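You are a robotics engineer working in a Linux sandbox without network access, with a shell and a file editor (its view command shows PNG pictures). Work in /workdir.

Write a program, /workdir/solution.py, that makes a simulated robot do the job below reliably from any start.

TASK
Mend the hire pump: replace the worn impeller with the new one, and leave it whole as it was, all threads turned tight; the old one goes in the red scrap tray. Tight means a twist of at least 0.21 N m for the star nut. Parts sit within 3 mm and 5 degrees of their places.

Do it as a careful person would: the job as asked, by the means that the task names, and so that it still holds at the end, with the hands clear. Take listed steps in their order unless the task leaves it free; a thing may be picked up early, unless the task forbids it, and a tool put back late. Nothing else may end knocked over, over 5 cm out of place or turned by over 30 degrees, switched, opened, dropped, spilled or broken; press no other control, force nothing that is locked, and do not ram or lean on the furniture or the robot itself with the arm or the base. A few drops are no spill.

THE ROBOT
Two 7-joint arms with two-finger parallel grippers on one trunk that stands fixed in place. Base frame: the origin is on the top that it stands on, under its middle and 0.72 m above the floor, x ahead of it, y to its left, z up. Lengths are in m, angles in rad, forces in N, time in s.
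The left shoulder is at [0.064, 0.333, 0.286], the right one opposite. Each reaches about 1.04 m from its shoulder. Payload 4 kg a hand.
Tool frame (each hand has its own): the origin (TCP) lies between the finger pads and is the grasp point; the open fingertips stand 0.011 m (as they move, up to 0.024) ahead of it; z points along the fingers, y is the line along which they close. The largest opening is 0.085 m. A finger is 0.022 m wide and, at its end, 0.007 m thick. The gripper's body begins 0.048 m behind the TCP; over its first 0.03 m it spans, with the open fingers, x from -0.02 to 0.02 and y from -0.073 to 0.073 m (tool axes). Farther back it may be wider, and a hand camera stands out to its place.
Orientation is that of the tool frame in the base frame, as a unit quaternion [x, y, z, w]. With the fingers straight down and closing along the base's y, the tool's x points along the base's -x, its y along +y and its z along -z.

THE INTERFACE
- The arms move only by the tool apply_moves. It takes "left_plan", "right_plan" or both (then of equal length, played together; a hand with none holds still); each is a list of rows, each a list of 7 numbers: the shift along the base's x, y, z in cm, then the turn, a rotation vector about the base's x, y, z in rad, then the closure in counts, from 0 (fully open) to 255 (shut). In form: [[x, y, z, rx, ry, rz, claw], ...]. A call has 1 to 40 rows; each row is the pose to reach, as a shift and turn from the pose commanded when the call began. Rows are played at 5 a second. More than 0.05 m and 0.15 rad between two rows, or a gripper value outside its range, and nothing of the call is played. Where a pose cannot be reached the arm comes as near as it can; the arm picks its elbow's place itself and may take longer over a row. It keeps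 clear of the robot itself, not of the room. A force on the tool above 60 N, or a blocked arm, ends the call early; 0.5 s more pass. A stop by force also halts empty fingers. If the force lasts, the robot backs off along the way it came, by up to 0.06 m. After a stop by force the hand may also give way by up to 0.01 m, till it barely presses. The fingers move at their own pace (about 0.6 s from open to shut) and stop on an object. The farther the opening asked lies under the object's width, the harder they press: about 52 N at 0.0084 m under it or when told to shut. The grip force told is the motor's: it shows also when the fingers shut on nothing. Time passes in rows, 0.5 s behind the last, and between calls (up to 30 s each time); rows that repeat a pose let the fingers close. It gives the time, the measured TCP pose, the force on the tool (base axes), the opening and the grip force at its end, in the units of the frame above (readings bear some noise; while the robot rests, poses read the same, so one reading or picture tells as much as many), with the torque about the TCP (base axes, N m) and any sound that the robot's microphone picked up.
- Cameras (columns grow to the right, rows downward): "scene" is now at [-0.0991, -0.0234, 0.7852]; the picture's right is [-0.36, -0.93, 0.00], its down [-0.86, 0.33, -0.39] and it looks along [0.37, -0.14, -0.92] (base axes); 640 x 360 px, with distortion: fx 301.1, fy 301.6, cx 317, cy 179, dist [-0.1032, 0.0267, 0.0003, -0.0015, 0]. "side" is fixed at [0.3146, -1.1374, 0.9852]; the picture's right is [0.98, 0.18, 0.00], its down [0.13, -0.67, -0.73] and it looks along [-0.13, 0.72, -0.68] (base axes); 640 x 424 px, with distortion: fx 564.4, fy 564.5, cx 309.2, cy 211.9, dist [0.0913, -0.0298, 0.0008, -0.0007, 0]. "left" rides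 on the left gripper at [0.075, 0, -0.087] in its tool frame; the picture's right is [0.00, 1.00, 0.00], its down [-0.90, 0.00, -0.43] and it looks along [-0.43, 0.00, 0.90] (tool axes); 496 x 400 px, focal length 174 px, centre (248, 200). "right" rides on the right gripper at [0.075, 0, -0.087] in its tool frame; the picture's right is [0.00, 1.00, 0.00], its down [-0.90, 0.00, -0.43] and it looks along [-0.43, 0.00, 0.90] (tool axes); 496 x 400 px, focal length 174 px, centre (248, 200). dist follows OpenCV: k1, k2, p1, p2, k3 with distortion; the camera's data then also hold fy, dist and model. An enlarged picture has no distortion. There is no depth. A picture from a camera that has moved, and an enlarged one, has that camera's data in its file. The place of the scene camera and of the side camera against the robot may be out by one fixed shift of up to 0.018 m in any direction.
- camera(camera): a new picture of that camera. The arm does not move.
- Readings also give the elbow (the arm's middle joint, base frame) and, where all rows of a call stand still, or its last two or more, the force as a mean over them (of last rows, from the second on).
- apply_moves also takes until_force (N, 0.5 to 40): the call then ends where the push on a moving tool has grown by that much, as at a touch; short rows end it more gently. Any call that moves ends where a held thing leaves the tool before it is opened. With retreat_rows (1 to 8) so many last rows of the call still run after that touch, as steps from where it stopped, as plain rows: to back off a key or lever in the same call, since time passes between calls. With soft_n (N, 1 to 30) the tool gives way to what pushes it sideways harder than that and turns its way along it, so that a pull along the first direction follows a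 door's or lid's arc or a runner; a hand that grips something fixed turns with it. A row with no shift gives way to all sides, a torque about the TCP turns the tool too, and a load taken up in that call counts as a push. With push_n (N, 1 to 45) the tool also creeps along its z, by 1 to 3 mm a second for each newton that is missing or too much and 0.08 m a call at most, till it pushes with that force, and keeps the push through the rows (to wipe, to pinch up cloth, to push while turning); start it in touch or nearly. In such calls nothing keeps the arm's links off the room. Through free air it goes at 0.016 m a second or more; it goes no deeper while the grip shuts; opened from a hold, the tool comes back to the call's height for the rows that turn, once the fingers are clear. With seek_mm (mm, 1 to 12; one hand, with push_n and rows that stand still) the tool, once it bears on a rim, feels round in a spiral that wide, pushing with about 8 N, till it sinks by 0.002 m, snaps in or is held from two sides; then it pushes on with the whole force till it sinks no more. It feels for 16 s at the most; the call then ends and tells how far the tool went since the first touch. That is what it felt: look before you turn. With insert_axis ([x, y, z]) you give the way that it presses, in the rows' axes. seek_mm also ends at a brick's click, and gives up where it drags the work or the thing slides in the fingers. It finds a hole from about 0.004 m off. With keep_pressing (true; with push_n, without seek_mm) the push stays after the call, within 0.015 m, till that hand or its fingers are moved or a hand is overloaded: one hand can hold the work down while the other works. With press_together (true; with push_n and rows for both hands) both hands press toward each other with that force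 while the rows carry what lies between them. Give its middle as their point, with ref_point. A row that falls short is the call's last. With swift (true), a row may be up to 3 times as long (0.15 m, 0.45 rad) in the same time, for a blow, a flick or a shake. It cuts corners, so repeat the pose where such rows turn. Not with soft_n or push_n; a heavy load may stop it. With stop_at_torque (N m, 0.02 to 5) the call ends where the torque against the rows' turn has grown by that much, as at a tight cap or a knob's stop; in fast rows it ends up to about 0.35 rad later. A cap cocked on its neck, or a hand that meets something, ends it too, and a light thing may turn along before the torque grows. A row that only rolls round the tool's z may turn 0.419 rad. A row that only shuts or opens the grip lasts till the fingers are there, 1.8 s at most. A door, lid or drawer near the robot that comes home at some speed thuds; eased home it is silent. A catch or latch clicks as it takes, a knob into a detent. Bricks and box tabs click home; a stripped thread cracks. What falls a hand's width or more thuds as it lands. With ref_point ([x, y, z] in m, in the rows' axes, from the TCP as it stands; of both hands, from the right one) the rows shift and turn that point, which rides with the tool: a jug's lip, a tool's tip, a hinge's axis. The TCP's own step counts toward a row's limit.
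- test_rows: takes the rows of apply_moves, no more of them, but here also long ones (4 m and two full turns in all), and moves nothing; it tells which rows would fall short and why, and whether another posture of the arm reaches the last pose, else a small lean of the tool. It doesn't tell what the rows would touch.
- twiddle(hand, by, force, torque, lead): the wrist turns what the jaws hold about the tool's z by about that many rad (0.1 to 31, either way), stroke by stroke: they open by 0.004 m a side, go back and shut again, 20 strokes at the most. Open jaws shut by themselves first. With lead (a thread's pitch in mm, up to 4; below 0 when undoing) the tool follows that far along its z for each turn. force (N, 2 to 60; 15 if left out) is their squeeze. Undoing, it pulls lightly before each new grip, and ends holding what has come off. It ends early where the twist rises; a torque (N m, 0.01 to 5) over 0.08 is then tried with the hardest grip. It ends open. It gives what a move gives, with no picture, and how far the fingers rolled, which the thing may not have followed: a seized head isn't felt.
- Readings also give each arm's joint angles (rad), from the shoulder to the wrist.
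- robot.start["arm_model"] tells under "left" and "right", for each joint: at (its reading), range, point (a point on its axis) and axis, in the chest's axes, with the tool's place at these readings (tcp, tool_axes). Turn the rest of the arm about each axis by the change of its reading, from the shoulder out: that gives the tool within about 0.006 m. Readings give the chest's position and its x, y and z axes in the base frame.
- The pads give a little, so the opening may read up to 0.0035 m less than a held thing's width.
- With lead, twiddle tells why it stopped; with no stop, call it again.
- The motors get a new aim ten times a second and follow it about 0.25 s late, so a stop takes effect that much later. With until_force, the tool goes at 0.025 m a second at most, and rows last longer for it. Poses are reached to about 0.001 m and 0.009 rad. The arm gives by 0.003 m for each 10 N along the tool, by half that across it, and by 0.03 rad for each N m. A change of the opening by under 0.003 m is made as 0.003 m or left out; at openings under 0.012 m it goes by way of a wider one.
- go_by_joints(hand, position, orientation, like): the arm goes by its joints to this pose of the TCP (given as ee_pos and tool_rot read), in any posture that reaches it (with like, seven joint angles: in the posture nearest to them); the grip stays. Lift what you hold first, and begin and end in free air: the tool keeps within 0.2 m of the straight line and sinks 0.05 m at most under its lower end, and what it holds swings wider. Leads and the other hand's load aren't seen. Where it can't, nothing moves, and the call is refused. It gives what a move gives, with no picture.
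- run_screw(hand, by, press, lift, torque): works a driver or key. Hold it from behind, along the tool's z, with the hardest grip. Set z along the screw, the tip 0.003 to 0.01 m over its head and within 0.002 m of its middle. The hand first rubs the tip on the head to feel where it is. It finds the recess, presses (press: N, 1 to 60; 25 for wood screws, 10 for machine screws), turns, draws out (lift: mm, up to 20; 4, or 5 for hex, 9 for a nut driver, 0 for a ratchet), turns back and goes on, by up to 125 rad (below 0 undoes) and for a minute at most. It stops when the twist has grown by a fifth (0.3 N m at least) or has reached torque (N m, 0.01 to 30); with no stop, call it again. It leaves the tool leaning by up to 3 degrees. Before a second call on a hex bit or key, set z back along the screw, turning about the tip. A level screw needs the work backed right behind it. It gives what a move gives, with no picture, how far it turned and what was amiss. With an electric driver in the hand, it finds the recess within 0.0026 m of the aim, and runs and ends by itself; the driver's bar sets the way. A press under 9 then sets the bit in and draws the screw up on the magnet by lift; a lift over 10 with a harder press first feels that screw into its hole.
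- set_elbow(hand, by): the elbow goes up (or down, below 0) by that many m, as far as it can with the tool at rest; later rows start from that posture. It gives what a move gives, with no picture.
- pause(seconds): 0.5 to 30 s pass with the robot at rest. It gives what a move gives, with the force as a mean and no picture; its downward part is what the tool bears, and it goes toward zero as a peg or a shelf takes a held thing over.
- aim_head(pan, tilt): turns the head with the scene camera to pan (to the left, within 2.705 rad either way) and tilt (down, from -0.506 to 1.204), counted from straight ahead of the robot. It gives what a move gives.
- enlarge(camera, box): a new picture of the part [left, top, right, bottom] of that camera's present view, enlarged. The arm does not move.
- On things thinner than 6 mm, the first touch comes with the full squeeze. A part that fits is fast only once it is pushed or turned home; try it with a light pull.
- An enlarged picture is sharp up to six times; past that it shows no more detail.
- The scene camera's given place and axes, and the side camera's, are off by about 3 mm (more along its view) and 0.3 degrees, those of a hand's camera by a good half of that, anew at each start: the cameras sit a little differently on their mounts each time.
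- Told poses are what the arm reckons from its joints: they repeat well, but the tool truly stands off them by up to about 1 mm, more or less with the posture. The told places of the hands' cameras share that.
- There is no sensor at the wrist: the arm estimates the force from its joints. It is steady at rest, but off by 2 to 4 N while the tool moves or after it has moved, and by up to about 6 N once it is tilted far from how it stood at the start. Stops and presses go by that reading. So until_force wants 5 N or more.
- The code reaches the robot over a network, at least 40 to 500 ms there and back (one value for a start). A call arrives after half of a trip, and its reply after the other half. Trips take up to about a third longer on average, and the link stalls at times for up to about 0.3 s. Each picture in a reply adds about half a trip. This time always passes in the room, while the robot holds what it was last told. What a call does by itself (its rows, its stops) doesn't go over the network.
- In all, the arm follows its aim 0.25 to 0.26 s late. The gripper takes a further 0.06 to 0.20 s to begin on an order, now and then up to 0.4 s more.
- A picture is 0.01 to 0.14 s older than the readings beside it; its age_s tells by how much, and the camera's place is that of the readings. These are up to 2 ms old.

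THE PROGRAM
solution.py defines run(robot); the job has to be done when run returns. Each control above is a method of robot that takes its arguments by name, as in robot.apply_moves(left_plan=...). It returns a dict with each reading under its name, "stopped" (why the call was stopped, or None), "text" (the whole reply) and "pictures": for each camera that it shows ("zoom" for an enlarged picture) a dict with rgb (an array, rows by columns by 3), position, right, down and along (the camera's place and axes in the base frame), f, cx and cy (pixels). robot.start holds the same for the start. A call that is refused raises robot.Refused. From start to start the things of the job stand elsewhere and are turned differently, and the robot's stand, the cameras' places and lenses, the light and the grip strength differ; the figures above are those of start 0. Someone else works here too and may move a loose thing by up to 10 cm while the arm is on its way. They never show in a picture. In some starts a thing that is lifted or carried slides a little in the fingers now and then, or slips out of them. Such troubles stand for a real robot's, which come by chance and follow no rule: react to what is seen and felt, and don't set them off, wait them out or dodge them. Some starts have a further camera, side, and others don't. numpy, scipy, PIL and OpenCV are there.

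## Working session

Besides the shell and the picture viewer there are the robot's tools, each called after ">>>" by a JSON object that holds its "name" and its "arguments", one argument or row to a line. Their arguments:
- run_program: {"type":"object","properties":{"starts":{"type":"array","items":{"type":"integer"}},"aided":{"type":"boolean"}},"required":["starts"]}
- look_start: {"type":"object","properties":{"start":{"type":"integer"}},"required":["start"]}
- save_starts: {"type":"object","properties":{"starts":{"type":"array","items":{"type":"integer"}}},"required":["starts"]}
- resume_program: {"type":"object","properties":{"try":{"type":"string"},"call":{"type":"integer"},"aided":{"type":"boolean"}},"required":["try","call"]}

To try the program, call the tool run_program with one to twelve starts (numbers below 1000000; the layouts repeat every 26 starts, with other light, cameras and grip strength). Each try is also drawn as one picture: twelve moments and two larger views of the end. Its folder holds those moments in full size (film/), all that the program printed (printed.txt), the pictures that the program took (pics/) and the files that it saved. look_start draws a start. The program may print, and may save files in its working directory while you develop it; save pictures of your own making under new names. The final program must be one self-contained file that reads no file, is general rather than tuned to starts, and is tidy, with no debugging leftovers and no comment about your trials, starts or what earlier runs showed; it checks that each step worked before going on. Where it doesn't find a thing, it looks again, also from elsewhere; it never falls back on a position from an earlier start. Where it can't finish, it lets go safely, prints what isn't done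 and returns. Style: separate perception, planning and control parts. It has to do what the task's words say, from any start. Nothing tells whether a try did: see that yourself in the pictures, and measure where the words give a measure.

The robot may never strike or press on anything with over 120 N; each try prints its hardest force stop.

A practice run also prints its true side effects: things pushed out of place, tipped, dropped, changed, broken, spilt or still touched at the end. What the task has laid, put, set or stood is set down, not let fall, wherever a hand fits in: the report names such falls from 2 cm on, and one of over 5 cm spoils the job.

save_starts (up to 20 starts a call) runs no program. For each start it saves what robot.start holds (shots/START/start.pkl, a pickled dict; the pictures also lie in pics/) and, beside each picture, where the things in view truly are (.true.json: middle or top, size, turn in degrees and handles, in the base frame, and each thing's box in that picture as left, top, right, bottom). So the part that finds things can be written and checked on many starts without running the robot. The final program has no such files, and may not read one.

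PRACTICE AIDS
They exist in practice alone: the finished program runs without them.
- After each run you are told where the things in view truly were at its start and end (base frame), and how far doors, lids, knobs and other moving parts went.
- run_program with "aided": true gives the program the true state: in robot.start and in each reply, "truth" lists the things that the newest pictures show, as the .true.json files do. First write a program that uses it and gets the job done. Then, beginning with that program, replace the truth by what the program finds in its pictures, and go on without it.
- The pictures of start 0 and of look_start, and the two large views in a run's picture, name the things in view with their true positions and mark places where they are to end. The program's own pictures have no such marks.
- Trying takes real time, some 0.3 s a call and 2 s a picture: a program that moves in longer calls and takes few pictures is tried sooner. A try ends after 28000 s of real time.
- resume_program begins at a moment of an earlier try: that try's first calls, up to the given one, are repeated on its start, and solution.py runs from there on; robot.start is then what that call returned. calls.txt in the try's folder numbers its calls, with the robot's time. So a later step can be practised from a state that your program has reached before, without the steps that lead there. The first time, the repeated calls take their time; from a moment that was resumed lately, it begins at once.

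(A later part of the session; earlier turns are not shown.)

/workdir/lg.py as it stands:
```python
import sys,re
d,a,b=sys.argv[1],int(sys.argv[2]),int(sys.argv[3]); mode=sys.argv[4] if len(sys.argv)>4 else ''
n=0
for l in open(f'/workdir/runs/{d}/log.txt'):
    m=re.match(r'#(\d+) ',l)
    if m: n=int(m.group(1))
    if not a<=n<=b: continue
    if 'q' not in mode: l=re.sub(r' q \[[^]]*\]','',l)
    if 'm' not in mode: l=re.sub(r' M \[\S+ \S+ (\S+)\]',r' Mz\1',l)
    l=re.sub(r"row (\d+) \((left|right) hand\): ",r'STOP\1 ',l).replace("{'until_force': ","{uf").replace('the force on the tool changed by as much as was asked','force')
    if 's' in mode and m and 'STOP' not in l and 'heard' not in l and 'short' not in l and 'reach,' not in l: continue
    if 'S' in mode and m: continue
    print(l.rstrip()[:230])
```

>>> {"name": "run_program", "arguments": {
  "starts": [0,1,2,3,4,5,6,7,8,9,10,12],
  "aided": true
}}

```text
start 0: the program ran to its end; ended at 725 s after 472 calls; force stops 0; side effects: none; picture: runs/021_start0/film.png
truly, at the start (base frame, m): wear plate middle [0.19, -0.2, 0.146], turned 90.0 degrees; strainer middle [0.19, -0.2, 0.163], turned 90.0 degrees; new impeller middle [0.144, 0.054, 0.018], turned 106.0 degrees; star nut middle [0.19, -0.278, 0.155], turned 90.0 degrees; star nut middle [0.19, -0.122, 0.155], turned 90.0 degrees; scrap top [0.2, -0.45, 0.004], turned 90.0 degrees; red scrap tray middle [0.2, -0.45, 0.015], turned 90.0 degrees
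truly, at the end (base frame, m): wear plate middle [0.19, -0.201, 0.146], turned 90.0 degrees; strainer middle [0.19, -0.201, 0.163], turned 90.0 degrees; new impeller middle [0.19, -0.2, 0.132], turned 13.0 degrees; star nut middle [0.19, -0.278, 0.155], turned 147.0 degrees; star nut middle [0.1, -0.086, 0.012], turned 156.0 degrees; worn impeller middle [0.202, -0.425, 0.022], turned 90.0 degrees; scrap top [0.2, -0.45, 0.004], turned 90.0 degrees; red scrap tray middle [0.2, -0.45, 0.015], turned 90.0 degrees
#205 take off the star nut: it slipped out of the fingers
#456 screw a star nut tight: the arm fell short
#459 screw a star nut tight: the arm fell short
#462 screw a star nut tight: the arm fell short
#465 screw a star nut tight: the arm fell short
#468 screw a star nut tight: the arm fell short
#472 Not done: screw a star nut tight; take the hand away
clock 725 real 869

start 1: the program ran to its end; ended at 868 s after 493 calls; force stops 0; side effects: none; picture: runs/021_start1/film.png
truly, at the start (base frame, m): wear plate middle [0.19, -0.2, 0.146], turned 90.0 degrees; strainer middle [0.19, -0.2, 0.163], turned 90.0 degrees; new impeller middle [0.155, 0.025, 0.018], turned -147.0 degrees; star nut middle [0.19, -0.278, 0.155], turned 90.0 degrees; star nut middle [0.19, -0.122, 0.155], turned 90.0 degrees; scrap top [0.2, -0.45, 0.004], turned 90.0 degrees; red scrap tray middle [0.2, -0.45, 0.015], turned 90.0 degrees
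truly, at the end (base frame, m): wear plate middle [0.191, -0.2, 0.146], turned 90.0 degrees; strainer middle [0.19, -0.201, 0.163], turned 90.0 degrees; new impeller middle [0.19, -0.2, 0.132], turned -117.0 degrees; star nut middle [0.19, -0.278, 0.155], turned 154.0 degrees; star nut middle [0.038, -0.12, 0.012], turned 61.0 degrees; worn impeller middle [0.198, -0.431, 0.022], turned 90.0 degrees; scrap top [0.2, -0.45, 0.004], turned 90.0 degrees; red scrap tray middle [0.2, -0.45, 0.015], turned 90.0 degrees; leaflet middle [-0.163, -0.154, 0.133], turned 91.0 degrees
#468 screw a star nut tight: there is no free way for the hand
#473 screw a star nut tight: there is no free way for the hand
#478 screw a star nut tight: there is no free way for the hand
#483 screw a star nut tight: there is no free way for the hand
#488 screw a star nut tight: there is no free way for the hand
#493 Not done: screw a star nut tight; take the hand away
clock 867 real 1023

start 2: the program ran to its end; ended at 456 s after 262 calls; force stops 0; side effects: none; picture: runs/021_start2/film.png
truly, at the start (base frame, m): wear plate middle [0.19, -0.2, 0.146], turned 90.0 degrees; strainer middle [0.19, -0.2, 0.163], turned 90.0 degrees; new impeller middle [0.148, 0.067, 0.018], turned -72.0 degrees; star nut middle [0.19, -0.278, 0.155], turned 90.0 degrees; star nut middle [0.19, -0.122, 0.155], turned 90.0 degrees; scrap top [0.2, -0.45, 0.004], turned 90.0 degrees; red scrap tray middle [0.2, -0.45, 0.015], turned 90.0 degrees
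truly, at the end (base frame, m): wear plate middle [0.261, 0.281, 0.012], turned 60.0 degrees; strainer middle [0.268, 0.111, 0.024], turned 60.0 degrees; new impeller middle [0.148, 0.067, 0.018], turned -72.0 degrees; star nut middle [0.271, -0.031, 0.012], turned 59.0 degrees; star nut middle [0.201, -0.02, 0.012], turned 158.0 degrees; worn impeller middle [0.19, -0.2, 0.133], turned 90.0 degrees; scrap top [0.2, -0.45, 0.004], turned 90.0 degrees; red scrap tray middle [0.2, -0.45, 0.015], turned 90.0 degrees
#248 put the worn impeller in the scrap tray: it slipped out of the fingers
#252 put the worn impeller in the scrap tray: the worn impeller is out of reach
#254 put the worn impeller in the scrap tray: the worn impeller is out of reach
#256 put the worn impeller in the scrap tray: the worn impeller is out of reach
#258 put the worn impeller in the scrap tray: the worn impeller is out of reach
#262 Not done: put the worn impeller in the scrap tray; fit the new impeller; press the new impeller home; refit the wear plate; refit 
clock 456 real 513

start 3: the program ran to its end; ended at 826 s after 530 calls; force stops 0; side effects: none; picture: runs/021_start3/film.png
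truly, at the start (base frame, m): wear plate middle [0.382, 0.028, 0.146], turned 135.0 degrees; strainer middle [0.382, 0.028, 0.163], turned 135.0 degrees; new impeller middle [0.204, 0.199, 0.018], turned 94.0 degrees; star nut middle [0.437, -0.027, 0.155], turned 135.0 degrees; star nut middle [0.327, 0.083, 0.155], turned 135.0 degrees; scrap top [0.566, -0.141, 0.004], turned 135.0 degrees; leaflet middle [0.261, -0.219, 0.133], turned 139.0 degrees; red scrap tray middle [0.566, -0.141, 0.015], turned 135.0 degrees
truly, at the end (base frame, m): wear plate middle [0.381, 0.028, 0.146], turned 135.0 degrees; strainer middle [0.381, 0.028, 0.163], turned 135.0 degrees; new impeller middle [0.382, 0.028, 0.132], turned 94.0 degrees; star nut middle [0.437, -0.027, 0.155], turned -144.0 degrees; star nut middle [0.327, 0.083, 0.155], turned -144.0 degrees; worn impeller middle [0.548, -0.126, 0.022], turned 135.0 degrees; scrap top [0.566, -0.142, 0.004], turned 135.0 degrees; leaflet middle [0.261, -0.219, 0.133], turned 139.0 degrees; electric cross screwdriver middle [-0.011, -0.874, 0.159], turned -45.0 degrees; red scrap tray middle [0.566, -0.142, 0.015], turned 135.0 degrees
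truly, parts that move: way bar (green end pushed in: it drives in; red: o slides from -5 (shut) to 5 (open) mm: 5 at the start, 5 to 5 on the way, 5 at the end
#530 The pump has its new impeller and is whole and tight; the worn one lies in the scrap tray.
clock 826 real 967

start 4: the program ran to its end; ended at 988 s after 567 calls; force stops 0; side effects: none; picture: runs/021_start4/film.png
truly, at the start (base frame, m): wear plate middle [0.19, -0.2, 0.146], turned 90.0 degrees; strainer middle [0.19, -0.2, 0.163], turned 90.0 degrees; new impeller middle [0.235, 0.097, 0.018], turned -10.0 degrees; star nut middle [0.19, -0.278, 0.155], turned 90.0 degrees; star nut middle [0.19, -0.122, 0.155], turned 90.0 degrees; scrap top [0.2, -0.45, 0.004], turned 90.0 degrees
truly, at the end (base frame, m): wear plate middle [0.191, -0.199, 0.146], turned 90.0 degrees; strainer middle [0.191, -0.2, 0.163], turned 90.0 degrees; new impeller middle [0.19, -0.2, 0.132], turned -40.0 degrees; star nut middle [0.19, -0.278, 0.155], turned 146.0 degrees; star nut middle [0.19, -0.122, 0.155], turned -129.0 degrees; worn impeller middle [0.202, -0.426, 0.022], turned 90.0 degrees; scrap top [0.2, -0.45, 0.004], turned 90.0 degrees; red scrap tray middle [0.2, -0.45, 0.015], turned 90.0 degrees
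#306 refit the wear plate: the fingers did not close on it
#567 The pump has its new impeller and is whole and tight; the worn one lies in the scrap tray.
clock 988 real 1165

start 5: the program ran to its end; ended at 977 s after 552 calls; force stops 0; side effects: none; picture: runs/021_start5/film.png
truly, at the start (base frame, m): wear plate middle [0.19, -0.2, 0.146], turned 90.0 degrees; strainer middle [0.19, -0.2, 0.163], turned 90.0 degrees; new impeller middle [0.179, 0.1, 0.018], turned 112.0 degrees; star nut middle [0.19, -0.278, 0.155], turned 90.0 degrees; star nut middle [0.19, -0.122, 0.155], turned 90.0 degrees; scrap top [0.2, -0.45, 0.004], turned 90.0 degrees
truly, at the end (base frame, m): wear plate middle [0.191, -0.2, 0.146], turned 90.0 degrees; strainer middle [0.19, -0.2, 0.163], turned 90.0 degrees; new impeller middle [0.19, -0.2, 0.132], turned 68.0 degrees; star nut middle [0.19, -0.278, 0.155], turned 177.0 degrees; star nut middle [0.19, -0.122, 0.155], turned -176.0 degrees; worn impeller middle [0.203, -0.434, 0.022], turned 90.0 degrees; scrap top [0.2, -0.45, 0.004], turned 90.0 degrees; red scrap tray middle [0.2, -0.45, 0.015], turned 90.0 degrees
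#552 The pump has its new impeller and is whole and tight; the worn one lies in the scrap tray.
clock 976 real 1135

start 6: the program ran to its end; ended at 942 s after 531 calls; force stops 0; side effects: none; picture: runs/021_start6/film.png
truly, at the start (base frame, m): wear plate middle [0.19, -0.1, 0.146], turned 90.0 degrees; strainer middle [0.19, -0.1, 0.163], turned 90.0 degrees; new impeller middle [0.105, 0.181, 0.018], turned 21.0 degrees; star nut middle [0.19, -0.178, 0.155], turned 90.0 degrees; star nut middle [0.19, -0.022, 0.155], turned 90.0 degrees; scrap top [0.2, -0.35, 0.004], turned 90.0 degrees
truly, at the end (base frame, m): wear plate middle [0.189, -0.1, 0.146], turned 90.0 degrees; strainer middle [0.19, -0.1, 0.163], turned 90.0 degrees; new impeller middle [0.19, -0.1, 0.132], turned -9.0 degrees; star nut middle [0.19, -0.178, 0.155], turned 161.0 degrees; star nut middle [0.19, -0.022, 0.155], turned 168.0 degrees; worn impeller middle [0.198, -0.334, 0.022], turned 105.0 degrees; scrap top [0.2, -0.35, 0.004], turned 90.0 degrees; red scrap tray middle [0.2, -0.35, 0.015], turned 90.0 degrees
#531 The pump has its new impeller and is whole and tight; the worn one lies in the scrap tray.
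clock 941 real 1128

start 7: the program ran to its end; ended at 24 s after 10 calls; force stops 0; side effects: none; picture: runs/021_start7/film.png
truly, at the start (base frame, m): wear plate middle [0.417, -0.007, 0.146], turned 135.0 degrees; strainer middle [0.417, -0.007, 0.163], turned 135.0 degrees; new impeller middle [0.305, 0.192, 0.018], turned -113.0 degrees; star nut middle [0.472, -0.062, 0.155], turned 135.0 degrees; star nut middle [0.362, 0.048, 0.155], turned 135.0 degrees; scrap top [0.601, -0.177, 0.004], turned 135.0 degrees; leaflet middle [0.288, -0.259, 0.133], turned 137.0 degrees
truly, at the end (base frame, m): wear plate middle [0.417, -0.007, 0.146], turned 135.0 degrees; strainer middle [0.417, -0.007, 0.163], turned 135.0 degrees; new impeller middle [0.305, 0.192, 0.018], turned -113.0 degrees; star nut middle [0.472, -0.062, 0.155], turned 135.0 degrees; star nut middle [0.362, 0.048, 0.155], turned 135.0 degrees; scrap top [0.601, -0.177, 0.004], turned 135.0 degrees; electric cross screwdriver middle [0.024, -0.909, 0.159], turned -45.0 degrees; leaflet middle [-0.107, -0.531, 0.133], turned -45.0 degrees; way bar (green end pushed in: it drives in; red: o middle [0.021, -0.913, 0.108], slid to 0.005 (shut -0.005, open 0.005)
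truly, parts that move: way bar (green end pushed in: it drives in; red: o slides from -5 (shut) to 5 (open) mm: 5 at the start, 5 to 5 on the way, 5 at the end
n.py", line 1508, in survey
    far = [self.rig.look(pan + side) for side in (-1.2, 1.2, 0)]
           ~~~~~~~~~~~~~^^^^^^^^^^^^
  File "solution.py", line 1008, in look
    return View(self.call("camera", camera="scene")["pictures"]["scene"])
                ~~~~~~~~~^^^^^^^^^^^^^^^^^^^^^^^^^^
  File "solution.py", line 1629, in _logged
    key=(t['name'],tuple(t.get('centre',t.get('top'))),t['yaw'],t.get('tilt'))
                                                       ~^^^^^^^
KeyError: 'yaw'

clock 24 real 21

start 8: the program ran to its end; ended at 26 s after 10 calls; force stops 0; side effects: none; picture: runs/021_start8/film.png
truly, at the start (base frame, m): wear plate middle [0.417, -0.007, 0.146], turned 135.0 degrees; strainer middle [0.417, -0.007, 0.163], turned 135.0 degrees; new impeller middle [0.286, 0.159, 0.018], turned 90.0 degrees; star nut middle [0.472, -0.062, 0.155], turned 135.0 degrees; star nut middle [0.362, 0.048, 0.155], turned 135.0 degrees; scrap top [0.601, -0.177, 0.004], turned 135.0 degrees; leaflet middle [0.242, -0.185, 0.133], turned 147.0 degrees; red scrap tray middle [0.601, -0.177, 0.015], turned 135.0 degrees
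truly, at the end (base frame, m): wear plate middle [0.417, -0.007, 0.146], turned 135.0 degrees; strainer middle [0.417, -0.007, 0.163], turned 135.0 degrees; new impeller middle [0.286, 0.159, 0.018], turned 90.0 degrees; star nut middle [0.472, -0.062, 0.155], turned 135.0 degrees; star nut middle [0.362, 0.048, 0.155], turned 135.0 degrees; scrap top [0.601, -0.177, 0.004], turned 135.0 degrees; electric cross screwdriver middle [0.024, -0.909, 0.159], turned -45.0 degrees; leaflet middle [-0.107, -0.531, 0.133], turned -45.0 degrees; way bar (green end pushed in: it drives in; red: o middle [0.021, -0.913, 0.108], slid to 0.005 (shut -0.005, open 0.005)
truly, parts that move: way bar (green end pushed in: it drives in; red: o slides from -5 (shut) to 5 (open) mm: 5 at the start, 5 to 5 on the way, 5 at the end
n.py", line 1508, in survey
    far = [self.rig.look(pan + side) for side in (-1.2, 1.2, 0)]
           ~~~~~~~~~~~~~^^^^^^^^^^^^
  File "solution.py", line 1008, in look
    return View(self.call("camera", camera="scene")["pictures"]["scene"])
                ~~~~~~~~~^^^^^^^^^^^^^^^^^^^^^^^^^^
  File "solution.py", line 1629, in _logged
    key=(t['name'],tuple(t.get('centre',t.get('top'))),t['yaw'],t.get('tilt'))
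                                                       ~^^^^^^^
KeyError: 'yaw'

clock 26 real 21

start 9: the program ran to its end; ended at 958 s after 637 calls; force stops 0; side effects: none; picture: runs/021_start9/film.png
truly, at the start (base frame, m): wear plate middle [0.11, -0.1, 0.146], turned -90.0 degrees; strainer middle [0.11, -0.1, 0.163], turned -90.0 degrees; new impeller middle [0.257, -0.352, 0.018], turned -111.0 degrees; star nut middle [0.11, -0.022, 0.155], turned -90.0 degrees; star nut middle [0.11, -0.178, 0.155], turned -90.0 degrees; scrap top [0.1, 0.15, 0.004], turned -90.0 degrees; leaflet middle [0.462, -0.217, 0.133], turned -85.0 degrees
truly, at the end (base frame, m): wear plate middle [0.11, -0.1, 0.146], turned -90.0 degrees; strainer middle [0.109, -0.101, 0.163], turned -90.0 degrees; new impeller middle [0.11, -0.1, 0.132], turned -126.0 degrees; star nut middle [0.11, -0.022, 0.155], turned -70.0 degrees; star nut middle [0.11, -0.178, 0.155], turned -101.0 degrees; worn impeller middle [0.097, 0.133, 0.022], turned -60.0 degrees; scrap top [0.1, 0.15, 0.004], turned -90.0 degrees; red scrap tray middle [0.1, 0.15, 0.015], turned -90.0 degrees
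#637 The pump has its new impeller and is whole and tight; the worn one lies in the scrap tray.
clock 958 real 1132

start 10: the program ran to its end; ended at 964 s after 647 calls; force stops 0; side effects: none; picture: runs/021_start10/film.png
truly, at the start (base frame, m): wear plate middle [0.11, -0.1, 0.146], turned -90.0 degrees; strainer middle [0.11, -0.1, 0.163], turned -90.0 degrees; new impeller middle [0.215, -0.294, 0.018], turned 119.0 degrees; star nut middle [0.11, -0.022, 0.155], turned -90.0 degrees; star nut middle [0.11, -0.178, 0.155], turned -90.0 degrees; scrap top [0.1, 0.15, 0.004], turned -90.0 degrees; leaflet middle [0.503, -0.016, 0.133], turned -81.0 degrees
truly, at the end (base frame, m): wear plate middle [0.111, -0.101, 0.146], turned -90.0 degrees; strainer middle [0.111, -0.101, 0.163], turned -90.0 degrees; new impeller middle [0.11, -0.1, 0.132], turned 74.0 degrees; star nut middle [0.11, -0.022, 0.155], turned -77.0 degrees; star nut middle [0.11, -0.178, 0.155], turned -88.0 degrees; worn impeller middle [0.098, 0.133, 0.022], turned -60.0 degrees; scrap top [0.1, 0.15, 0.004], turned -90.0 degrees; red scrap tray middle [0.1, 0.15, 0.015], turned -90.0 degrees
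#647 The pump has its new impeller and is whole and tight; the worn one lies in the scrap tray.
clock 964 real 1186

start 12: the program ran to its end; ended at 566 s after 343 calls; force stops 0; side effects: none; picture: runs/021_start12/film.png
truly, at the start (base frame, m): wear plate middle [0.19, 0.0, 0.146], turned 90.0 degrees; strainer middle [0.19, 0.0, 0.163], turned 90.0 degrees; new impeller middle [0.012, 0.201, 0.018], turned -110.0 degrees; star nut middle [0.19, -0.078, 0.155], turned 90.0 degrees; star nut middle [0.19, 0.078, 0.155], turned 90.0 degrees; scrap top [0.2, -0.25, 0.004], turned 90.0 degrees; red scrap tray middle [0.2, -0.25, 0.015], turned 90.0 degrees
truly, at the end (base frame, m): wear plate middle [0.189, -0.001, 0.146], turned 90.0 degrees; strainer middle [0.131, 0.543, 0.024], turned 157.0 degrees; new impeller middle [0.19, 0.0, 0.132], turned -155.0 degrees; star nut middle [0.281, 0.179, 0.012], turned 123.0 degrees; star nut middle [0.271, 0.51, 0.012], turned -171.0 degrees; worn impeller middle [0.202, -0.23, 0.022], turned 90.0 degrees; scrap top [0.2, -0.25, 0.004], turned 90.0 degrees; red scrap tray middle [0.2, -0.25, 0.015], turned 90.0 degrees
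#187 take off the star nut: the arm fell short
#219 take off the wear plate: the wear plate is out of reach
#225 take off the wear plate: the wear plate is out of reach
#332 refit the strainer: the arm fell short
#333 refit the strainer: the arm fell short
#334 refit the strainer: the arm fell short
#335 refit the strainer: the arm fell short
#336 refit the strainer: the arm fell short
#337 let go: the arm fell short
#338 let go: the arm fell short
#339 let go: the arm fell short
#340 let go: the arm fell short
#341 let go: the arm fell short
#343 Not done: refit the strainer; screw a star nut tight; screw a star nut tight; take the hand away
clock 566 real 660
```

```bash
cd /workdir && sed -i "s/t\['yaw'\],t.get('tilt')/t.get('yaw'),t.get('tilt')/" src/x_dev.py && echo START0; python3 lg.py 021_start0 198 216; python3 lg.py 021_start0 449 460 q
```

```text
START0
#198 l t345 1r [-0.1 -0.1 -0.2] -0.00 123  -> [189.4 -122.0 177.9] h-177.3 l0.1 F [0.2 -0.5 2.1] Mz0.00 w44.5
#199 l t346 1r [0.0 0.0 0.0] 0.00 255  -> [189.4 -122.1 178.0] h-177.3 l0.1 F [0.1 -1.0 2.4] Mz0.00 w29.9
#200 l t350 10r [0.0 0.0 0.3] 3.60 255  -> [190.4 -121.8 178.7] h29.8 l0.4 F [3.3 2.1 1.0] Mz-0.05 w29.9
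#201 l t352 7r [0.0 0.0 6.0] 0.00 255 {uf8} -> [190.0 -121.6 183.6] h29.7 l0.4 F [4.1 2.6 -0.4] Mz-0.09 w29.9
#202 l t354 6r [0.0 0.0 15.5] 0.00 255  -> [190.3 -121.8 198.6] h29.1 l0.2 F [0.4 0.1 0.8] Mz0.03 w29.9
  > put_down (40.0 -120.0 0.0 y150.0 t0.0)
#203 l t356 3r [0.0 0.0 70.0] 0.00 255  -> [189.5 -122.0 269.6] h29.1 l0.2 F [0.1 0.5 1.4] Mz-0.06 w29.9
#204 l t360 20r [-149.5 2.1 -165.3] -2.60 255  -> [40.3 -120.2 104.2] h-119.8 l0.1 F [-0.1 -0.3 0.9] Mz0.06 w29.9
#205 l t361 2r [-0.1 0.1 -40.0] -0.00 255  -> [40.2 -120.0 63.8] h-119.7 l0.1 F [-1.0 -0.1 1.8] Mz0.03 w0.0 STOP2 the held thing left the tool; the commanded pose is now
!!!!! Setback in trying to take off the star nut: it slipped out of the fingers
  > recover it slipped out of the fingers
#206 l t362 1r [0.0 0.0 0.0] 0.00 213  -> [40.3 -120.0 63.8] h-119.7 l0.1 F [-1.1 0.0 1.7] Mz0.04 w13.9
#207 l t364 5r [0.0 0.0 60.0] 0.00 213  -> [40.0 -120.3 124.5] h-119.7 l0.1 F [0.0 -0.5 1.1] Mz-0.02 w13.9
  > find star nut
#208 l t365 1r [0.0 0.0 20.0] 0.00 0  -> [40.2 -119.9 144.2] h-119.7 l0.1 F [0.0 -0.6 1.1] Mz-0.06 w85.3
#209 l t368 12r [0.1 0.2 55.6] 1.57 0  -> [40.3 -120.0 199.1] h-29.8 l0.2 F [0.1 -0.2 0.9] Mz-0.07 w85.3
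#210 camera
      T star nut (0.1, -0.086, 0.012) 156.0 180 [0.0, 0.024]
      L star nut (99.7 -89.0 0.0 y9.2 t0.0) sup 0.64 col 1.00 ok
  < find (99.7 -89.0 0.0 y-170.8 t0.0)
===== take off the strainer real 446
  > take strainer
#211 test_rows every row is in reach
#212 l t370 4r [149.2 -80.1 57.3] 0.53 82  -> [189.5 -200.1 256.1] h0.1 l0.3 F [-0.1 0.5 1.8] Mz0.08 w58.5
#213 l t371 1r [-0.0 0.0 -29.7] 0.00 82  -> [190.0 -199.9 227.4] h0.1 l0.2 F [-0.7 -0.3 1.9] Mz0.02 w58.5
#214 l t373 7r [0.0 0.0 -30.1] 0.00 82 {uf10} -> [189.7 -199.9 196.3] h0.1 l0.3 F [-0.1 0.6 2.6] Mz0.19 w58.5
#215 l t374 1r [0.0 0.0 0.0] 0.00 255  -> [189.6 -199.9 196.3] h0.1 l0.2 F [-0.4 1.2 3.2] Mz0.16 w38.1
#216 l t377 11r [0.0 0.0 31.0] 0.00 255  -> [190.0 -199.9 228.0] h0.1 l0.2 F [-0.2 0.5 -0.2] Mz-0.04 w38.1
  > put_down (260.0 0.0 0.0 y120.0 t0.0)
#449 l t699 1r [0.0 0.0 0.0] -0.09 255  -> [190.0 -278.2 172.1] h-74.1 l0.3 F [1.7 1.1 0.7] Mz0.25 w29.2 q [1.6 0.9 0.5 1.0 -0.4 1.4 0.2]
#450 l t699 1r [0.0 0.0 0.0] -0.09 255  -> [190.0 -278.4 172.1] h-78.6 l0.4 F [-0.4 -0.8 1.0] Mz0.67 w29.2 q [1.6 0.9 0.5 1.0 -0.4 1.4 0.2]
#451 l t700 1r [0.0 0.0 0.0] -0.09 255  -> [190.0 -278.4 172.1] h-83.4 l0.1 F [-0.3 0.3 0.0] Mz0.72 w29.6 q [1.6 0.9 0.5 1.0 -0.4 1.4 0.3]
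#452 l t701 1r [0.0 0.0 0.0] -0.09 255  -> [190.0 -278.2 172.0] h-89.1 l0.2 F [-0.2 0.3 -0.5] Mz0.42 w29.6 q [1.6 0.9 0.5 1.0 -0.4 1.3 0.4]
#453 l t702 1r [0.0 0.0 0.0] -0.09 255  -> [190.0 -277.9 172.0] h-94.8 l0.1 F [1.3 2.5 -0.2] Mz0.35 w29.9 q [1.5 0.9 0.4 1.0 -0.3 1.3 0.5]
  < nip True
  > release pump 0.143
#454 l t704 1r [0.0 0.0 0.0] 0.00 123  -> [189.5 -278.7 171.9] h-95.4 l0.3 F [-0.3 -0.1 0.6] Mz0.05 w44.5 q [1.5 0.9 0.4 1.0 -0.3 1.4 0.5]
#455 l t706 5r [0.0 0.0 60.0] 0.00 123  -> [190.3 -277.7 232.8] h-95.3 l0.3 F [-0.1 0.0 -1.2] Mz-0.05 w44.5 q [1.5 0.8 0.5 0.9 -0.3 1.5 0.5]
===== screw a star nut tight real 853
  > fetch star nut
#456 l t709 4r [0.0 0.0 167.7] 0.00 123  -> [189.8 -277.3 368.9] h-95.4 l0.3 F [-0.3 -0.9 0.7] Mz0.05 w44.5 q [1.4 0.9 0.0 0.2 -0.0 2.0 0.3]  ['left hand out of reach, approached as far as the arm can: row 4 (row 4: joint 6 at its
!!!!! Setback in trying to screw a star nut tight: the arm fell short
  > recover the arm fell short
#457 l t710 1r [0.0 0.0 0.0] 0.00 80  -> [189.8 -277.3 368.9] h-95.4 l0.3 F [-0.3 -0.9 0.8] Mz0.05 w58.5 q [1.4 0.9 0.0 0.2 -0.0 2.0 0.3]
#458 l t711 1r [0.0 0.0 0.0] 0.00 80  -> [189.8 -277.3 368.9] h-95.4 l0.3 F [-0.3 -0.9 0.7] Mz0.05 w58.5 q [1.4 0.9 0.0 0.2 -0.0 2.0 0.3]
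  > fetch star nut
#459 l t712 1r [0.0 0.0 31.1] 0.00 80  -> [188.9 -276.2 373.1] h-95.4 l0.4 F [0.9 -0.6 -0.5] Mz0.00 w58.5 q [1.4 0.9 0.0 0.1 -0.0 2.1 0.3]  ['left hand out of reach, approached as far as the arm can: row 1 (row 1: joint 6 at its e
!!!!! Setback in trying to screw a star nut tight: the arm fell short
  > recover the arm fell short
#460 l t713 1r [0.0 0.0 0.0] 0.00 38  -> [188.9 -276.3 372.8] h-95.4 l0.4 F [0.7 -0.3 -0.2] Mz-0.01 w72.4 q [1.4 0.9 0.0 0.1 -0.0 2.1 0.3]
```

```bash
cd /workdir && echo START2; python3 lg.py 021_start2 240 253 m; echo START4;  python3 lg.py 021_start4 299 318
```

```text
START2
#240 l t430 5r [0.0 0.0 60.0] 0.00 70  -> [263.3 277.6 92.4] h-29.9 l12.6 F [0.5 -1.3 -2.5] M [0.29 0.06 -0.15] w61.2
  > sight wear plate
#241 enlarge [136, 78, 358, 257]
      T wear plate (0.261, 0.281, 0.012) 60.0 0 [0.0, 0.023]
      M seen wear plate d(-0.4 -0.6 0.0 y-0.2 t0.0) sup 0.63 col 1.00 ok
  < sight (259.8 280.0 0.0 y59.9 t0.0)
===== put the worn impeller in the scrap tray real 491
  > take worn impeller
#242 test_rows every row is in reach
#243 l t434 12r [-73.5 -473.1 149.7] -1.02 112  -> [189.4 -195.7 242.4] h-90.1 l16.8 F [1.3 0.4 0.2] M [0.03 0.00 -0.12] w47.1
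#244 l t435 1r [0.2 0.1 -20.0] 0.00 112  -> [190.8 -194.1 221.4] h-89.9 l17.1 F [1.1 0.3 -1.2] M [0.02 -0.11 -0.10] w47.1
#245 l t436 1r [-0.2 -0.4 -29.7] -0.00 112  -> [189.9 -195.8 193.2] h-89.8 l17.4 F [1.6 -0.4 -0.5] M [0.19 0.01 -0.14] w47.1
#246 l t438 7r [0.0 0.0 -30.2] 0.00 112 {uf10} -> [190.4 -195.7 162.2] h-89.8 l17.3 F [1.2 -1.3 0.6] M [0.25 0.09 -0.09] w47.1
#247 l t440 1r [0.0 0.0 0.0] 0.00 255  -> [189.6 -195.7 162.7] h-90.0 l17.3 F [-0.1 -3.1 0.7] M [0.32 0.03 -0.06] w25.8
#248 l t442 13r [0.0 0.0 36.0] 0.00 255  -> [190.5 -195.7 196.3] h-90.0 l17.3 F [0.2 -0.3 0.4] M [0.27 -0.13 -0.17] w0.0 STOP13 the held thing left the tool; the commanded pose is now ['heard: pop']
!!!!! Setback in trying to put the worn impeller in the scrap tray: it slipped out of the fingers
  > recover it slipped out of the fingers
#249 l t444 1r [0.0 0.0 0.0] 0.00 213  -> [190.4 -195.7 196.2] h-90.0 l17.3 F [0.1 -0.4 0.3] M [0.27 -0.14 -0.17] w14.1
#250 l t445 4r [0.0 0.0 53.7] 0.00 213  -> [190.4 -195.5 250.3] h-89.8 l17.3 F [1.7 -0.3 -0.6] M [-0.10 0.12 -0.20] w14.1
  > take worn impeller
  > find worn impeller
#251 l t447 9r [0.1 -5.2 -0.3] 1.04 0  -> [190.2 -200.6 249.6] h-30.2 l0.3 F [1.9 1.3 -0.6] M [-0.24 0.25 -0.10] w85.1
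#252 camera
      T worn impeller (0.19, -0.2, 0.133) 90.0 0 [0.115, 0.151]
      L worn impeller (212.4 -153.3 0.0 y0.0 t0.0) sup 0.29 col 0.50
      L worn impeller (127.9 -143.8 0.0 y0.0 t0.0) sup 0.47 col 0.79 ok
      L worn impeller (21.3 -27.9 0.0 y0.0 t0.0) sup 0.35 col 0.73
      L worn impeller (125.2 -203.7 0.0 y0.0 t0.0) sup 0.44 col 0.90 ok
  < find (125.2 -203.7 0.0 y180.0 t0.0)
!!!!! Setback in trying to put the worn impeller in the scrap tray: the worn impeller is out of reach
  > recover the worn impeller is out of reach
#253 l t449 1r [0.0 0.0 0.0] 0.00 0  -> [190.2 -200.7 249.7] h-30.4 l0.3 F [2.0 1.3 -0.5] M [-0.22 0.24 -0.13] w85.1
START4
#299 test_rows every row is in reach
  > take wear plate
#300 test_rows every row is in reach
#301 l t552 1r [0.0 0.0 40.0] 0.00 46  -> [190.1 -198.9 245.0] h-74.8 l0.4 F [1.4 0.0 0.3] Mz0.01 w69.9
#302 l t554 11r [74.1 457.4 -152.3] 0.78 46  -> [263.9 258.5 92.3] h-29.9 l11.5 F [-3.0 1.5 -0.3] Mz-0.04 w69.9
  > sight wear plate
#303 enlarge [136, 77, 359, 256]
      T new impeller (0.19, -0.2, 0.132) -40.0 0 [0.114, 0.15]
      M seen wear plate d(-0.0 0.1 0.0 y0.1 t0.0) sup 0.52 col 1.00 ok
  < sight (261.0 259.9 0.0 y60.1 t0.0)
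#304 l t556 1r [-0.0 0.0 -29.8] 0.00 46  -> [263.6 258.1 62.1] h-30.1 l11.6 F [-1.3 1.9 0.5] Mz-0.11 w69.9
#305 l t558 6r [0.0 0.0 -29.8] 0.00 46 {uf10} -> [264.0 258.0 32.8] h-30.1 l11.6 F [-0.1 1.3 0.1] Mz-0.04 w69.9
#306 l t560 1r [0.0 0.0 0.0] 0.00 255  -> [264.1 258.1 33.6] h-30.1 l11.4 F [-0.1 0.1 0.9] Mz-0.18 w0.0
!!!!! Setback in trying to refit the wear plate: the fingers did not close on it
  > recover the fingers did not close on it
#307 l t561 1r [0.0 0.0 0.0] 0.00 213  -> [264.1 258.1 33.5] h-30.1 l11.4 F [-0.2 0.2 1.1] Mz-0.19 w14.0
#308 l t563 5r [0.0 0.0 60.0] 0.00 213  -> [264.0 257.6 93.6] h-30.1 l11.3 F [0.6 0.8 -0.9] Mz-0.06 w14.0
  > fetch wear plate
  > find wear plate
#309 l t565 8r [-2.9 1.9 106.9] 1.04 0  -> [260.9 259.4 200.3] h29.9 l0.2 F [0.1 1.8 -0.2] Mz-0.13 w85.3
#310 camera
      T wear plate (0.231, 0.279, 0.012) 57.0 0 [0.0, 0.023]
      L wear plate (230.3 279.1 0.0 y56.6 t0.0) sup 0.67 col 1.00 ok
      L wear plate (220.3 329.7 0.0 y-33.2 t0.0) sup 0.18 col 0.50
  < find (230.3 279.1 0.0 y56.6 t0.0)
#311 test_rows every row is in reach
  > take wear plate
#312 test_rows every row is in reach
#313 l t570 9r [-26.5 16.6 -106.6] -1.10 46  -> [233.7 276.2 93.3] h-33.5 l17.5 F [-1.7 2.0 -0.2] Mz-0.12 w70.5
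  > sight wear plate
#314 enlarge [134, 66, 360, 248]
      M seen wear plate d(0.6 0.3 0.0 y0.1 t0.0) sup 0.54 col 1.00 ok
  < sight (230.9 279.4 0.0 y56.7 t0.0)
#315 l t571 1r [0.9 0.4 -29.9] 0.00 46  -> [235.8 277.1 62.9] h-33.3 l17.5 F [-1.4 1.4 -0.2] Mz-0.10 w70.5
#316 l t574 6r [0.0 0.0 -29.8] 0.00 46 {uf10} -> [235.3 276.9 34.0] h-33.3 l17.4 F [-2.0 0.9 -1.4] Mz-0.06 w70.5
#317 l t575 1r [0.0 0.0 0.0] 0.00 255  -> [235.3 276.7 34.2] h-33.3 l17.3 F [-1.0 0.8 -1.8] Mz-0.04 w48.1
#318 l t577 5r [0.0 0.0 12.0] 0.00 255  -> [235.3 276.6 45.9] h-33.3 l17.3 F [0.3 3.5 -3.6] Mz0.11 w48.1
  > insert (189.9 -199.6 134.0 y90.0 t0.0)
```

```bash
cd /workdir && echo START1; python3 lg.py 021_start1 186 196; python3 lg.py 021_start1 464 473; echo START12; python3 lg.py 021_start12 184 190 q;  python3 lg.py 021_start12 217 227; python3 lg.py 021_start12 322 333 q
```

```text
START1
#186 l t378 1r [0.0 0.0 0.3] 0.00 255  -> [189.3 -122.6 176.9] h29.4 l0.5 F [-1.2 5.7 -0.5] Mz-0.11 w29.6
#187 l t380 1r [0.0 0.0 0.0] 0.00 123  -> [189.3 -122.8 177.3] h29.4 l0.3 F [1.9 0.8 -2.0] Mz-0.04 w44.5
#188 l t383 9r [0.0 0.0 0.0] -3.60 123  -> [190.3 -122.3 177.7] h-177.3 l0.3 F [0.4 -0.1 -0.6] Mz-0.03 w44.5
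#189 l t384 1r [-0.1 -0.0 -0.0] -0.00 123  -> [190.2 -122.3 177.4] h-177.0 l0.3 F [0.6 -0.2 -0.5] Mz-0.03 w44.5
#190 l t386 1r [0.0 0.0 0.0] 0.00 255  -> [190.2 -122.1 177.5] h-177.0 l0.3 F [0.5 0.5 0.1] Mz0.01 w29.6
#191 l t389 10r [0.0 0.0 0.6] 3.60 255  -> [189.6 -122.3 177.6] h29.3 l0.2 F [-0.3 6.4 -1.0] Mz-0.10 w29.6
#192 l t391 7r [0.0 0.0 6.0] 0.00 255 {uf8} -> [189.6 -122.3 177.6] h29.7 l0.3 F [1.0 4.8 -0.9] Mz-0.11 w29.6 STOP6 force; t
#193 l t392 1r [0.0 0.0 0.2] 0.00 255  -> [189.7 -122.4 177.6] h29.7 l0.3 F [-0.3 6.3 -0.9] Mz-0.11 w29.6
#194 l t394 1r [0.0 0.0 0.0] 0.00 123  -> [189.5 -122.5 177.7] h29.7 l0.2 F [0.9 1.1 0.1] Mz-0.09 w44.5
#195 l t397 10r [0.0 0.0 0.0] -3.60 123  -> [190.0 -122.4 177.9] h-177.4 l0.1 F [-0.9 1.5 -1.2] Mz-0.10 w44.5
#196 l t398 1r [0.0 -0.1 -0.1] 0.00 123  -> [190.1 -122.5 177.7] h-177.1 l0.1 F [-0.7 0.7 0.0] Mz-0.09 w44.5
#464 test_rows left hand would fall short: row 1, 2, 3, 4, 5, 6, 7 (row 1: the arm would meet the other arm; short by 0.038 m and 0.122 rad; another posture of the arm reaches the last pose)
#465 test_rows every row is in reach
  > take star nut
#466 test_rows left hand would fall short: row 1, 2, 3, 4, 5, 6, 7 (row 1: the arm would meet the other arm; short by 0.032 m and 0.105 rad; another posture of the arm reaches the last pose)
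#467 test_rows left hand would fall short: row 1, 2, 3, 4, 5, 6, 7 (row 1: the arm would meet the other arm; short by 0.038 m and 0.122 rad; another posture of the arm reaches the last pose)
#468 test_rows every row is in reach
!!!!! Setback in trying to screw a star nut tight: there is no free way for the hand
  > recover there is no free way for the hand
#469 l t848 1r [0.0 0.0 0.0] 0.00 80  -> [189.7 -278.4 232.4] h-79.4 l0.1 F [0.1 0.0 0.5] Mz0.00 w58.5
#470 l t850 2r [0.0 0.0 17.7] 0.00 80  -> [189.7 -278.7 250.6] h-79.6 l0.2 F [0.2 1.2 -1.4] Mz-0.06 w58.5
  > fetch star nut
#471 test_rows left hand would fall short: row 1, 2, 3, 4, 5, 6, 7 (row 1: the arm would meet the other arm; short by 0.033 m and 0.105 rad; another posture of the arm reaches the last pose)
#472 test_rows every row is in reach
  > take star nut
#473 test_rows every row is in reach
!!!!! Setback in trying to screw a star nut tight: there is no free way for the hand
  > recover there is no free way for the hand
START12
#184 l t342 7r [0.0 0.0 6.0] 0.00 255 {uf8} -> [189.4 79.1 184.6] h40.1 l0.2 F [-0.1 -0.6 -0.8] Mz0.04 w29.7 q [2.3 0.5 1.7 2.2 -0.6 1.0 -1.0]
#185 l t343 5r [0.0 0.0 14.5] 0.00 255  -> [189.6 79.5 198.3] h40.1 l0.2 F [0.8 0.8 -2.3] Mz-0.13 w29.7 q [2.3 0.5 1.7 2.2 -0.5 1.1 -1.1]
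  > put_down (50.0 -170.0 0.0 y-105.0 t0.0)
#186 l t345 4r [0.0 0.0 100.0] 0.00 255  -> [189.6 79.3 298.8] h40.1 l0.3 F [-0.3 0.9 -2.4] Mz0.04 w29.7 q [2.6 0.5 2.0 2.0 -0.4 1.4 -1.1]
#187 l t348 11r [-139.2 -249.1 -134.5] -0.96 255  -> [54.6 -162.5 167.9] h-13.4 l0.2 F [1.6 3.1 0.1] Mz0.16 w29.7 q [2.1 0.7 0.9 1.6 -0.6 1.1 -0.9]  ["left hand out of reach, approached as far as the arm can: row 11 (row 11: the a
!!!!! Setback in trying to take off the star nut: the arm fell short
  > recover the arm fell short
#188 l t350 7r [0.0 0.0 30.0] 0.00 255  -> [54.7 -162.4 197.8] h-13.3 l0.2 F [-0.8 1.5 -1.5] Mz0.01 w29.7 q [2.1 0.6 0.9 1.5 -0.5 1.2 -0.9]
  > put_down (270.0 510.0 0.0 y-60.0 t0.0)
#189 l t353 7r [0.0 0.0 180.0] 0.00 255  -> [54.5 -162.2 378.8] h-13.3 l0.2 F [0.8 0.2 -1.4] Mz-0.08 w29.7 q [2.1 0.5 0.9 1.1 -0.4 1.7 -1.0]
#190 l t360 29r [215.6 672.5 -314.0] 0.76 255  -> [271.0 509.9 64.1] h30.4 l0.1 F [-0.3 0.0 -0.8] Mz-0.02 w29.7 q [-0.1 0.5 0.8 2.4 -0.8 0.5 1.1]
  > check_hold
#217 test_rows left hand would fall short: row 9, 10, 11 (row 9: joint 1 at its end (1 is at the shoulder); short by 0.033 m and 0.192 rad; another posture of the arm reaches the last pose)
#218 test_rows left hand would fall short: row 8, 9, 10 (row 8: joint 1 at its end (1 is at the shoulder); short by 0.026 m and 0.14 rad; another posture of the arm reaches the last pose)
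#219 test_rows left hand would fall short: row 8, 9, 10 (row 8: joint 1 at its end (1 is at the shoulder); short by 0.026 m and 0.105 rad; another posture of the arm reaches the last pose)
!!!!! Setback in trying to take off the wear plate: the wear plate is out of reach
  > recover the wear plate is out of reach
#220 l t402 1r [0.0 0.0 0.0] 0.00 65  -> [-141.8 503.6 121.2] h119.9 l17.3 F [-1.3 0.1 -2.0] Mz0.06 w63.7
#221 l t404 5r [0.0 0.0 60.0] 0.00 65  -> [-142.3 503.0 181.7] h120.0 l17.4 F [-0.4 -0.3 -0.3] Mz-0.03 w63.7
  > take wear plate
#222 test_rows left hand would fall short: row 6, 7, 8, 9, 10, 11, 12, 13, 14, 15 (row 6: the arm would meet the robot's body; short by 0.107 m and 0.017 rad; another posture of the arm reaches the last pose)
#223 test_rows left hand would fall short: row 9, 10, 11 (row 9: joint 1 at its end (1 is at the shoulder); short by 0.029 m and 0.192 rad; another posture of the arm reaches the last pose)
#224 test_rows left hand would fall short: row 8, 9, 10 (row 8: joint 1 at its end (1 is at the shoulder); short by 0.024 m and 0.122 rad; another posture of the arm reaches the last pose)
#225 test_rows left hand would fall short: row 8, 9, 10 (row 8: joint 1 at its end (1 is at the shoulder); short by 0.024 m and 0.087 rad; another posture of the arm reaches the last pose)
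!!!!! Setback in trying to take off the wear plate: the wear plate is out of reach
  > recover the wear plate is out of reach
#226 l t405 1r [0.0 0.0 0.0] 0.00 23  -> [-142.3 503.2 181.4] h120.0 l17.4 F [-0.4 -0.2 -0.4] Mz-0.04 w77.5
#227 l t407 5r [0.0 0.0 60.0] 0.00 23  -> [-142.3 503.4 241.3] h120.0 l17.4 F [1.0 0.4 -2.2] Mz0.03 w77.5
  > take wear plate
#322 test_rows every row is in reach
#323 l t532 1r [0.0 0.0 20.0] 0.00 82  -> [191.2 0.9 246.4] h-0.5 l11.9 F [0.3 0.6 -1.1] Mz-0.02 w58.4 q [1.5 0.3 0.6 1.8 -0.3 1.3 -0.8]
#324 l t539 30r [-335.6 504.9 -85.4] 2.09 82  -> [-144.1 505.9 160.4] h120.1 l26.2 F [1.1 0.5 -0.3] Mz-0.06 w58.4 q [-1.6 0.7 1.2 2.0 -0.4 1.3 0.9]
#325 l t540 1r [-0.0 -0.1 -39.8] -0.00 82  -> [-144.5 504.8 121.3] h120.0 l26.3 F [-0.7 0.7 1.5] Mz0.08 w58.4 q [-1.6 0.8 1.1 2.0 -0.5 1.2 0.9]
  > sight strainer
#326 enlarge [140, 42, 356, 217]
      M seen strainer d(1.0 -0.6 0.0 y0.1 t0.0) sup 0.64 col 1.00 ok
  < sight (-139.5 498.7 0.0 y-149.8 t0.0)
#327 l t541 1r [1.0 -0.3 -30.1] 0.00 82  -> [-143.3 505.0 90.9] h120.5 l25.7 F [0.3 0.8 1.2] Mz0.14 w58.4 q [-1.6 0.8 1.1 2.0 -0.5 1.2 0.9]
#328 l t543 6r [0.0 0.0 -29.9] 0.00 82 {uf10} -> [-143.2 505.0 60.6] h120.3 l25.8 F [-1.1 1.2 0.7] Mz0.17 w58.4 q [-1.7 0.9 1.0 2.0 -0.6 1.1 1.0]
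#329 l t544 1r [0.0 0.0 0.0] 0.00 255  -> [-143.3 505.1 60.9] h120.5 l25.8 F [-0.7 1.5 1.1] Mz0.17 w38.0 q [-1.7 0.9 1.0 2.0 -0.6 1.1 1.0]
#330 l t546 5r [0.0 0.0 12.0] 0.00 255  -> [-143.1 505.2 73.4] h120.5 l25.6 F [1.2 1.2 -0.5] Mz0.19 w38.0 q [-1.6 0.9 1.1 2.0 -0.6 1.1 0.9]
  > insert (189.4 0.7 139.0 y90.0 t0.0)
#331 l t549 10r [0.0 0.0 290.0] 0.00 255  -> [-143.6 504.7 363.7] h120.5 l25.7 F [-0.6 1.8 -1.7] Mz0.02 w38.0 q [-1.4 0.4 1.4 1.6 -0.1 1.9 0.7]
#332 l t554 35r [340.1 -504.3 157.8] -2.10 255  -> [104.1 469.6 438.6] h62.3 l25.8 F [0.4 1.0 -0.8] Mz0.04 w38.0 q [0.8 0.2 2.3 1.6 0.0 2.1 0.5]  ['left hand out of reach, approached as far as the arm can: row 14 (row 14: joint 6 
!!!!! Setback in trying to refit the strainer: the arm fell short
  > recover the arm fell short
#333 l t555 7r [0.0 0.0 30.0] 0.00 255  -> [103.7 470.0 439.2] h62.4 l25.8 F [-1.0 0.3 -2.0] Mz-0.06 w38.0 q [1.0 0.2 2.4 1.6 0.1 2.1 0.4]  ['left hand out of reach, approached as far as the arm can: row 1 (row 1: joint 6 at its e
!!!!! Setback in trying to refit the strainer: the arm fell short
  > recover the arm fell short
```

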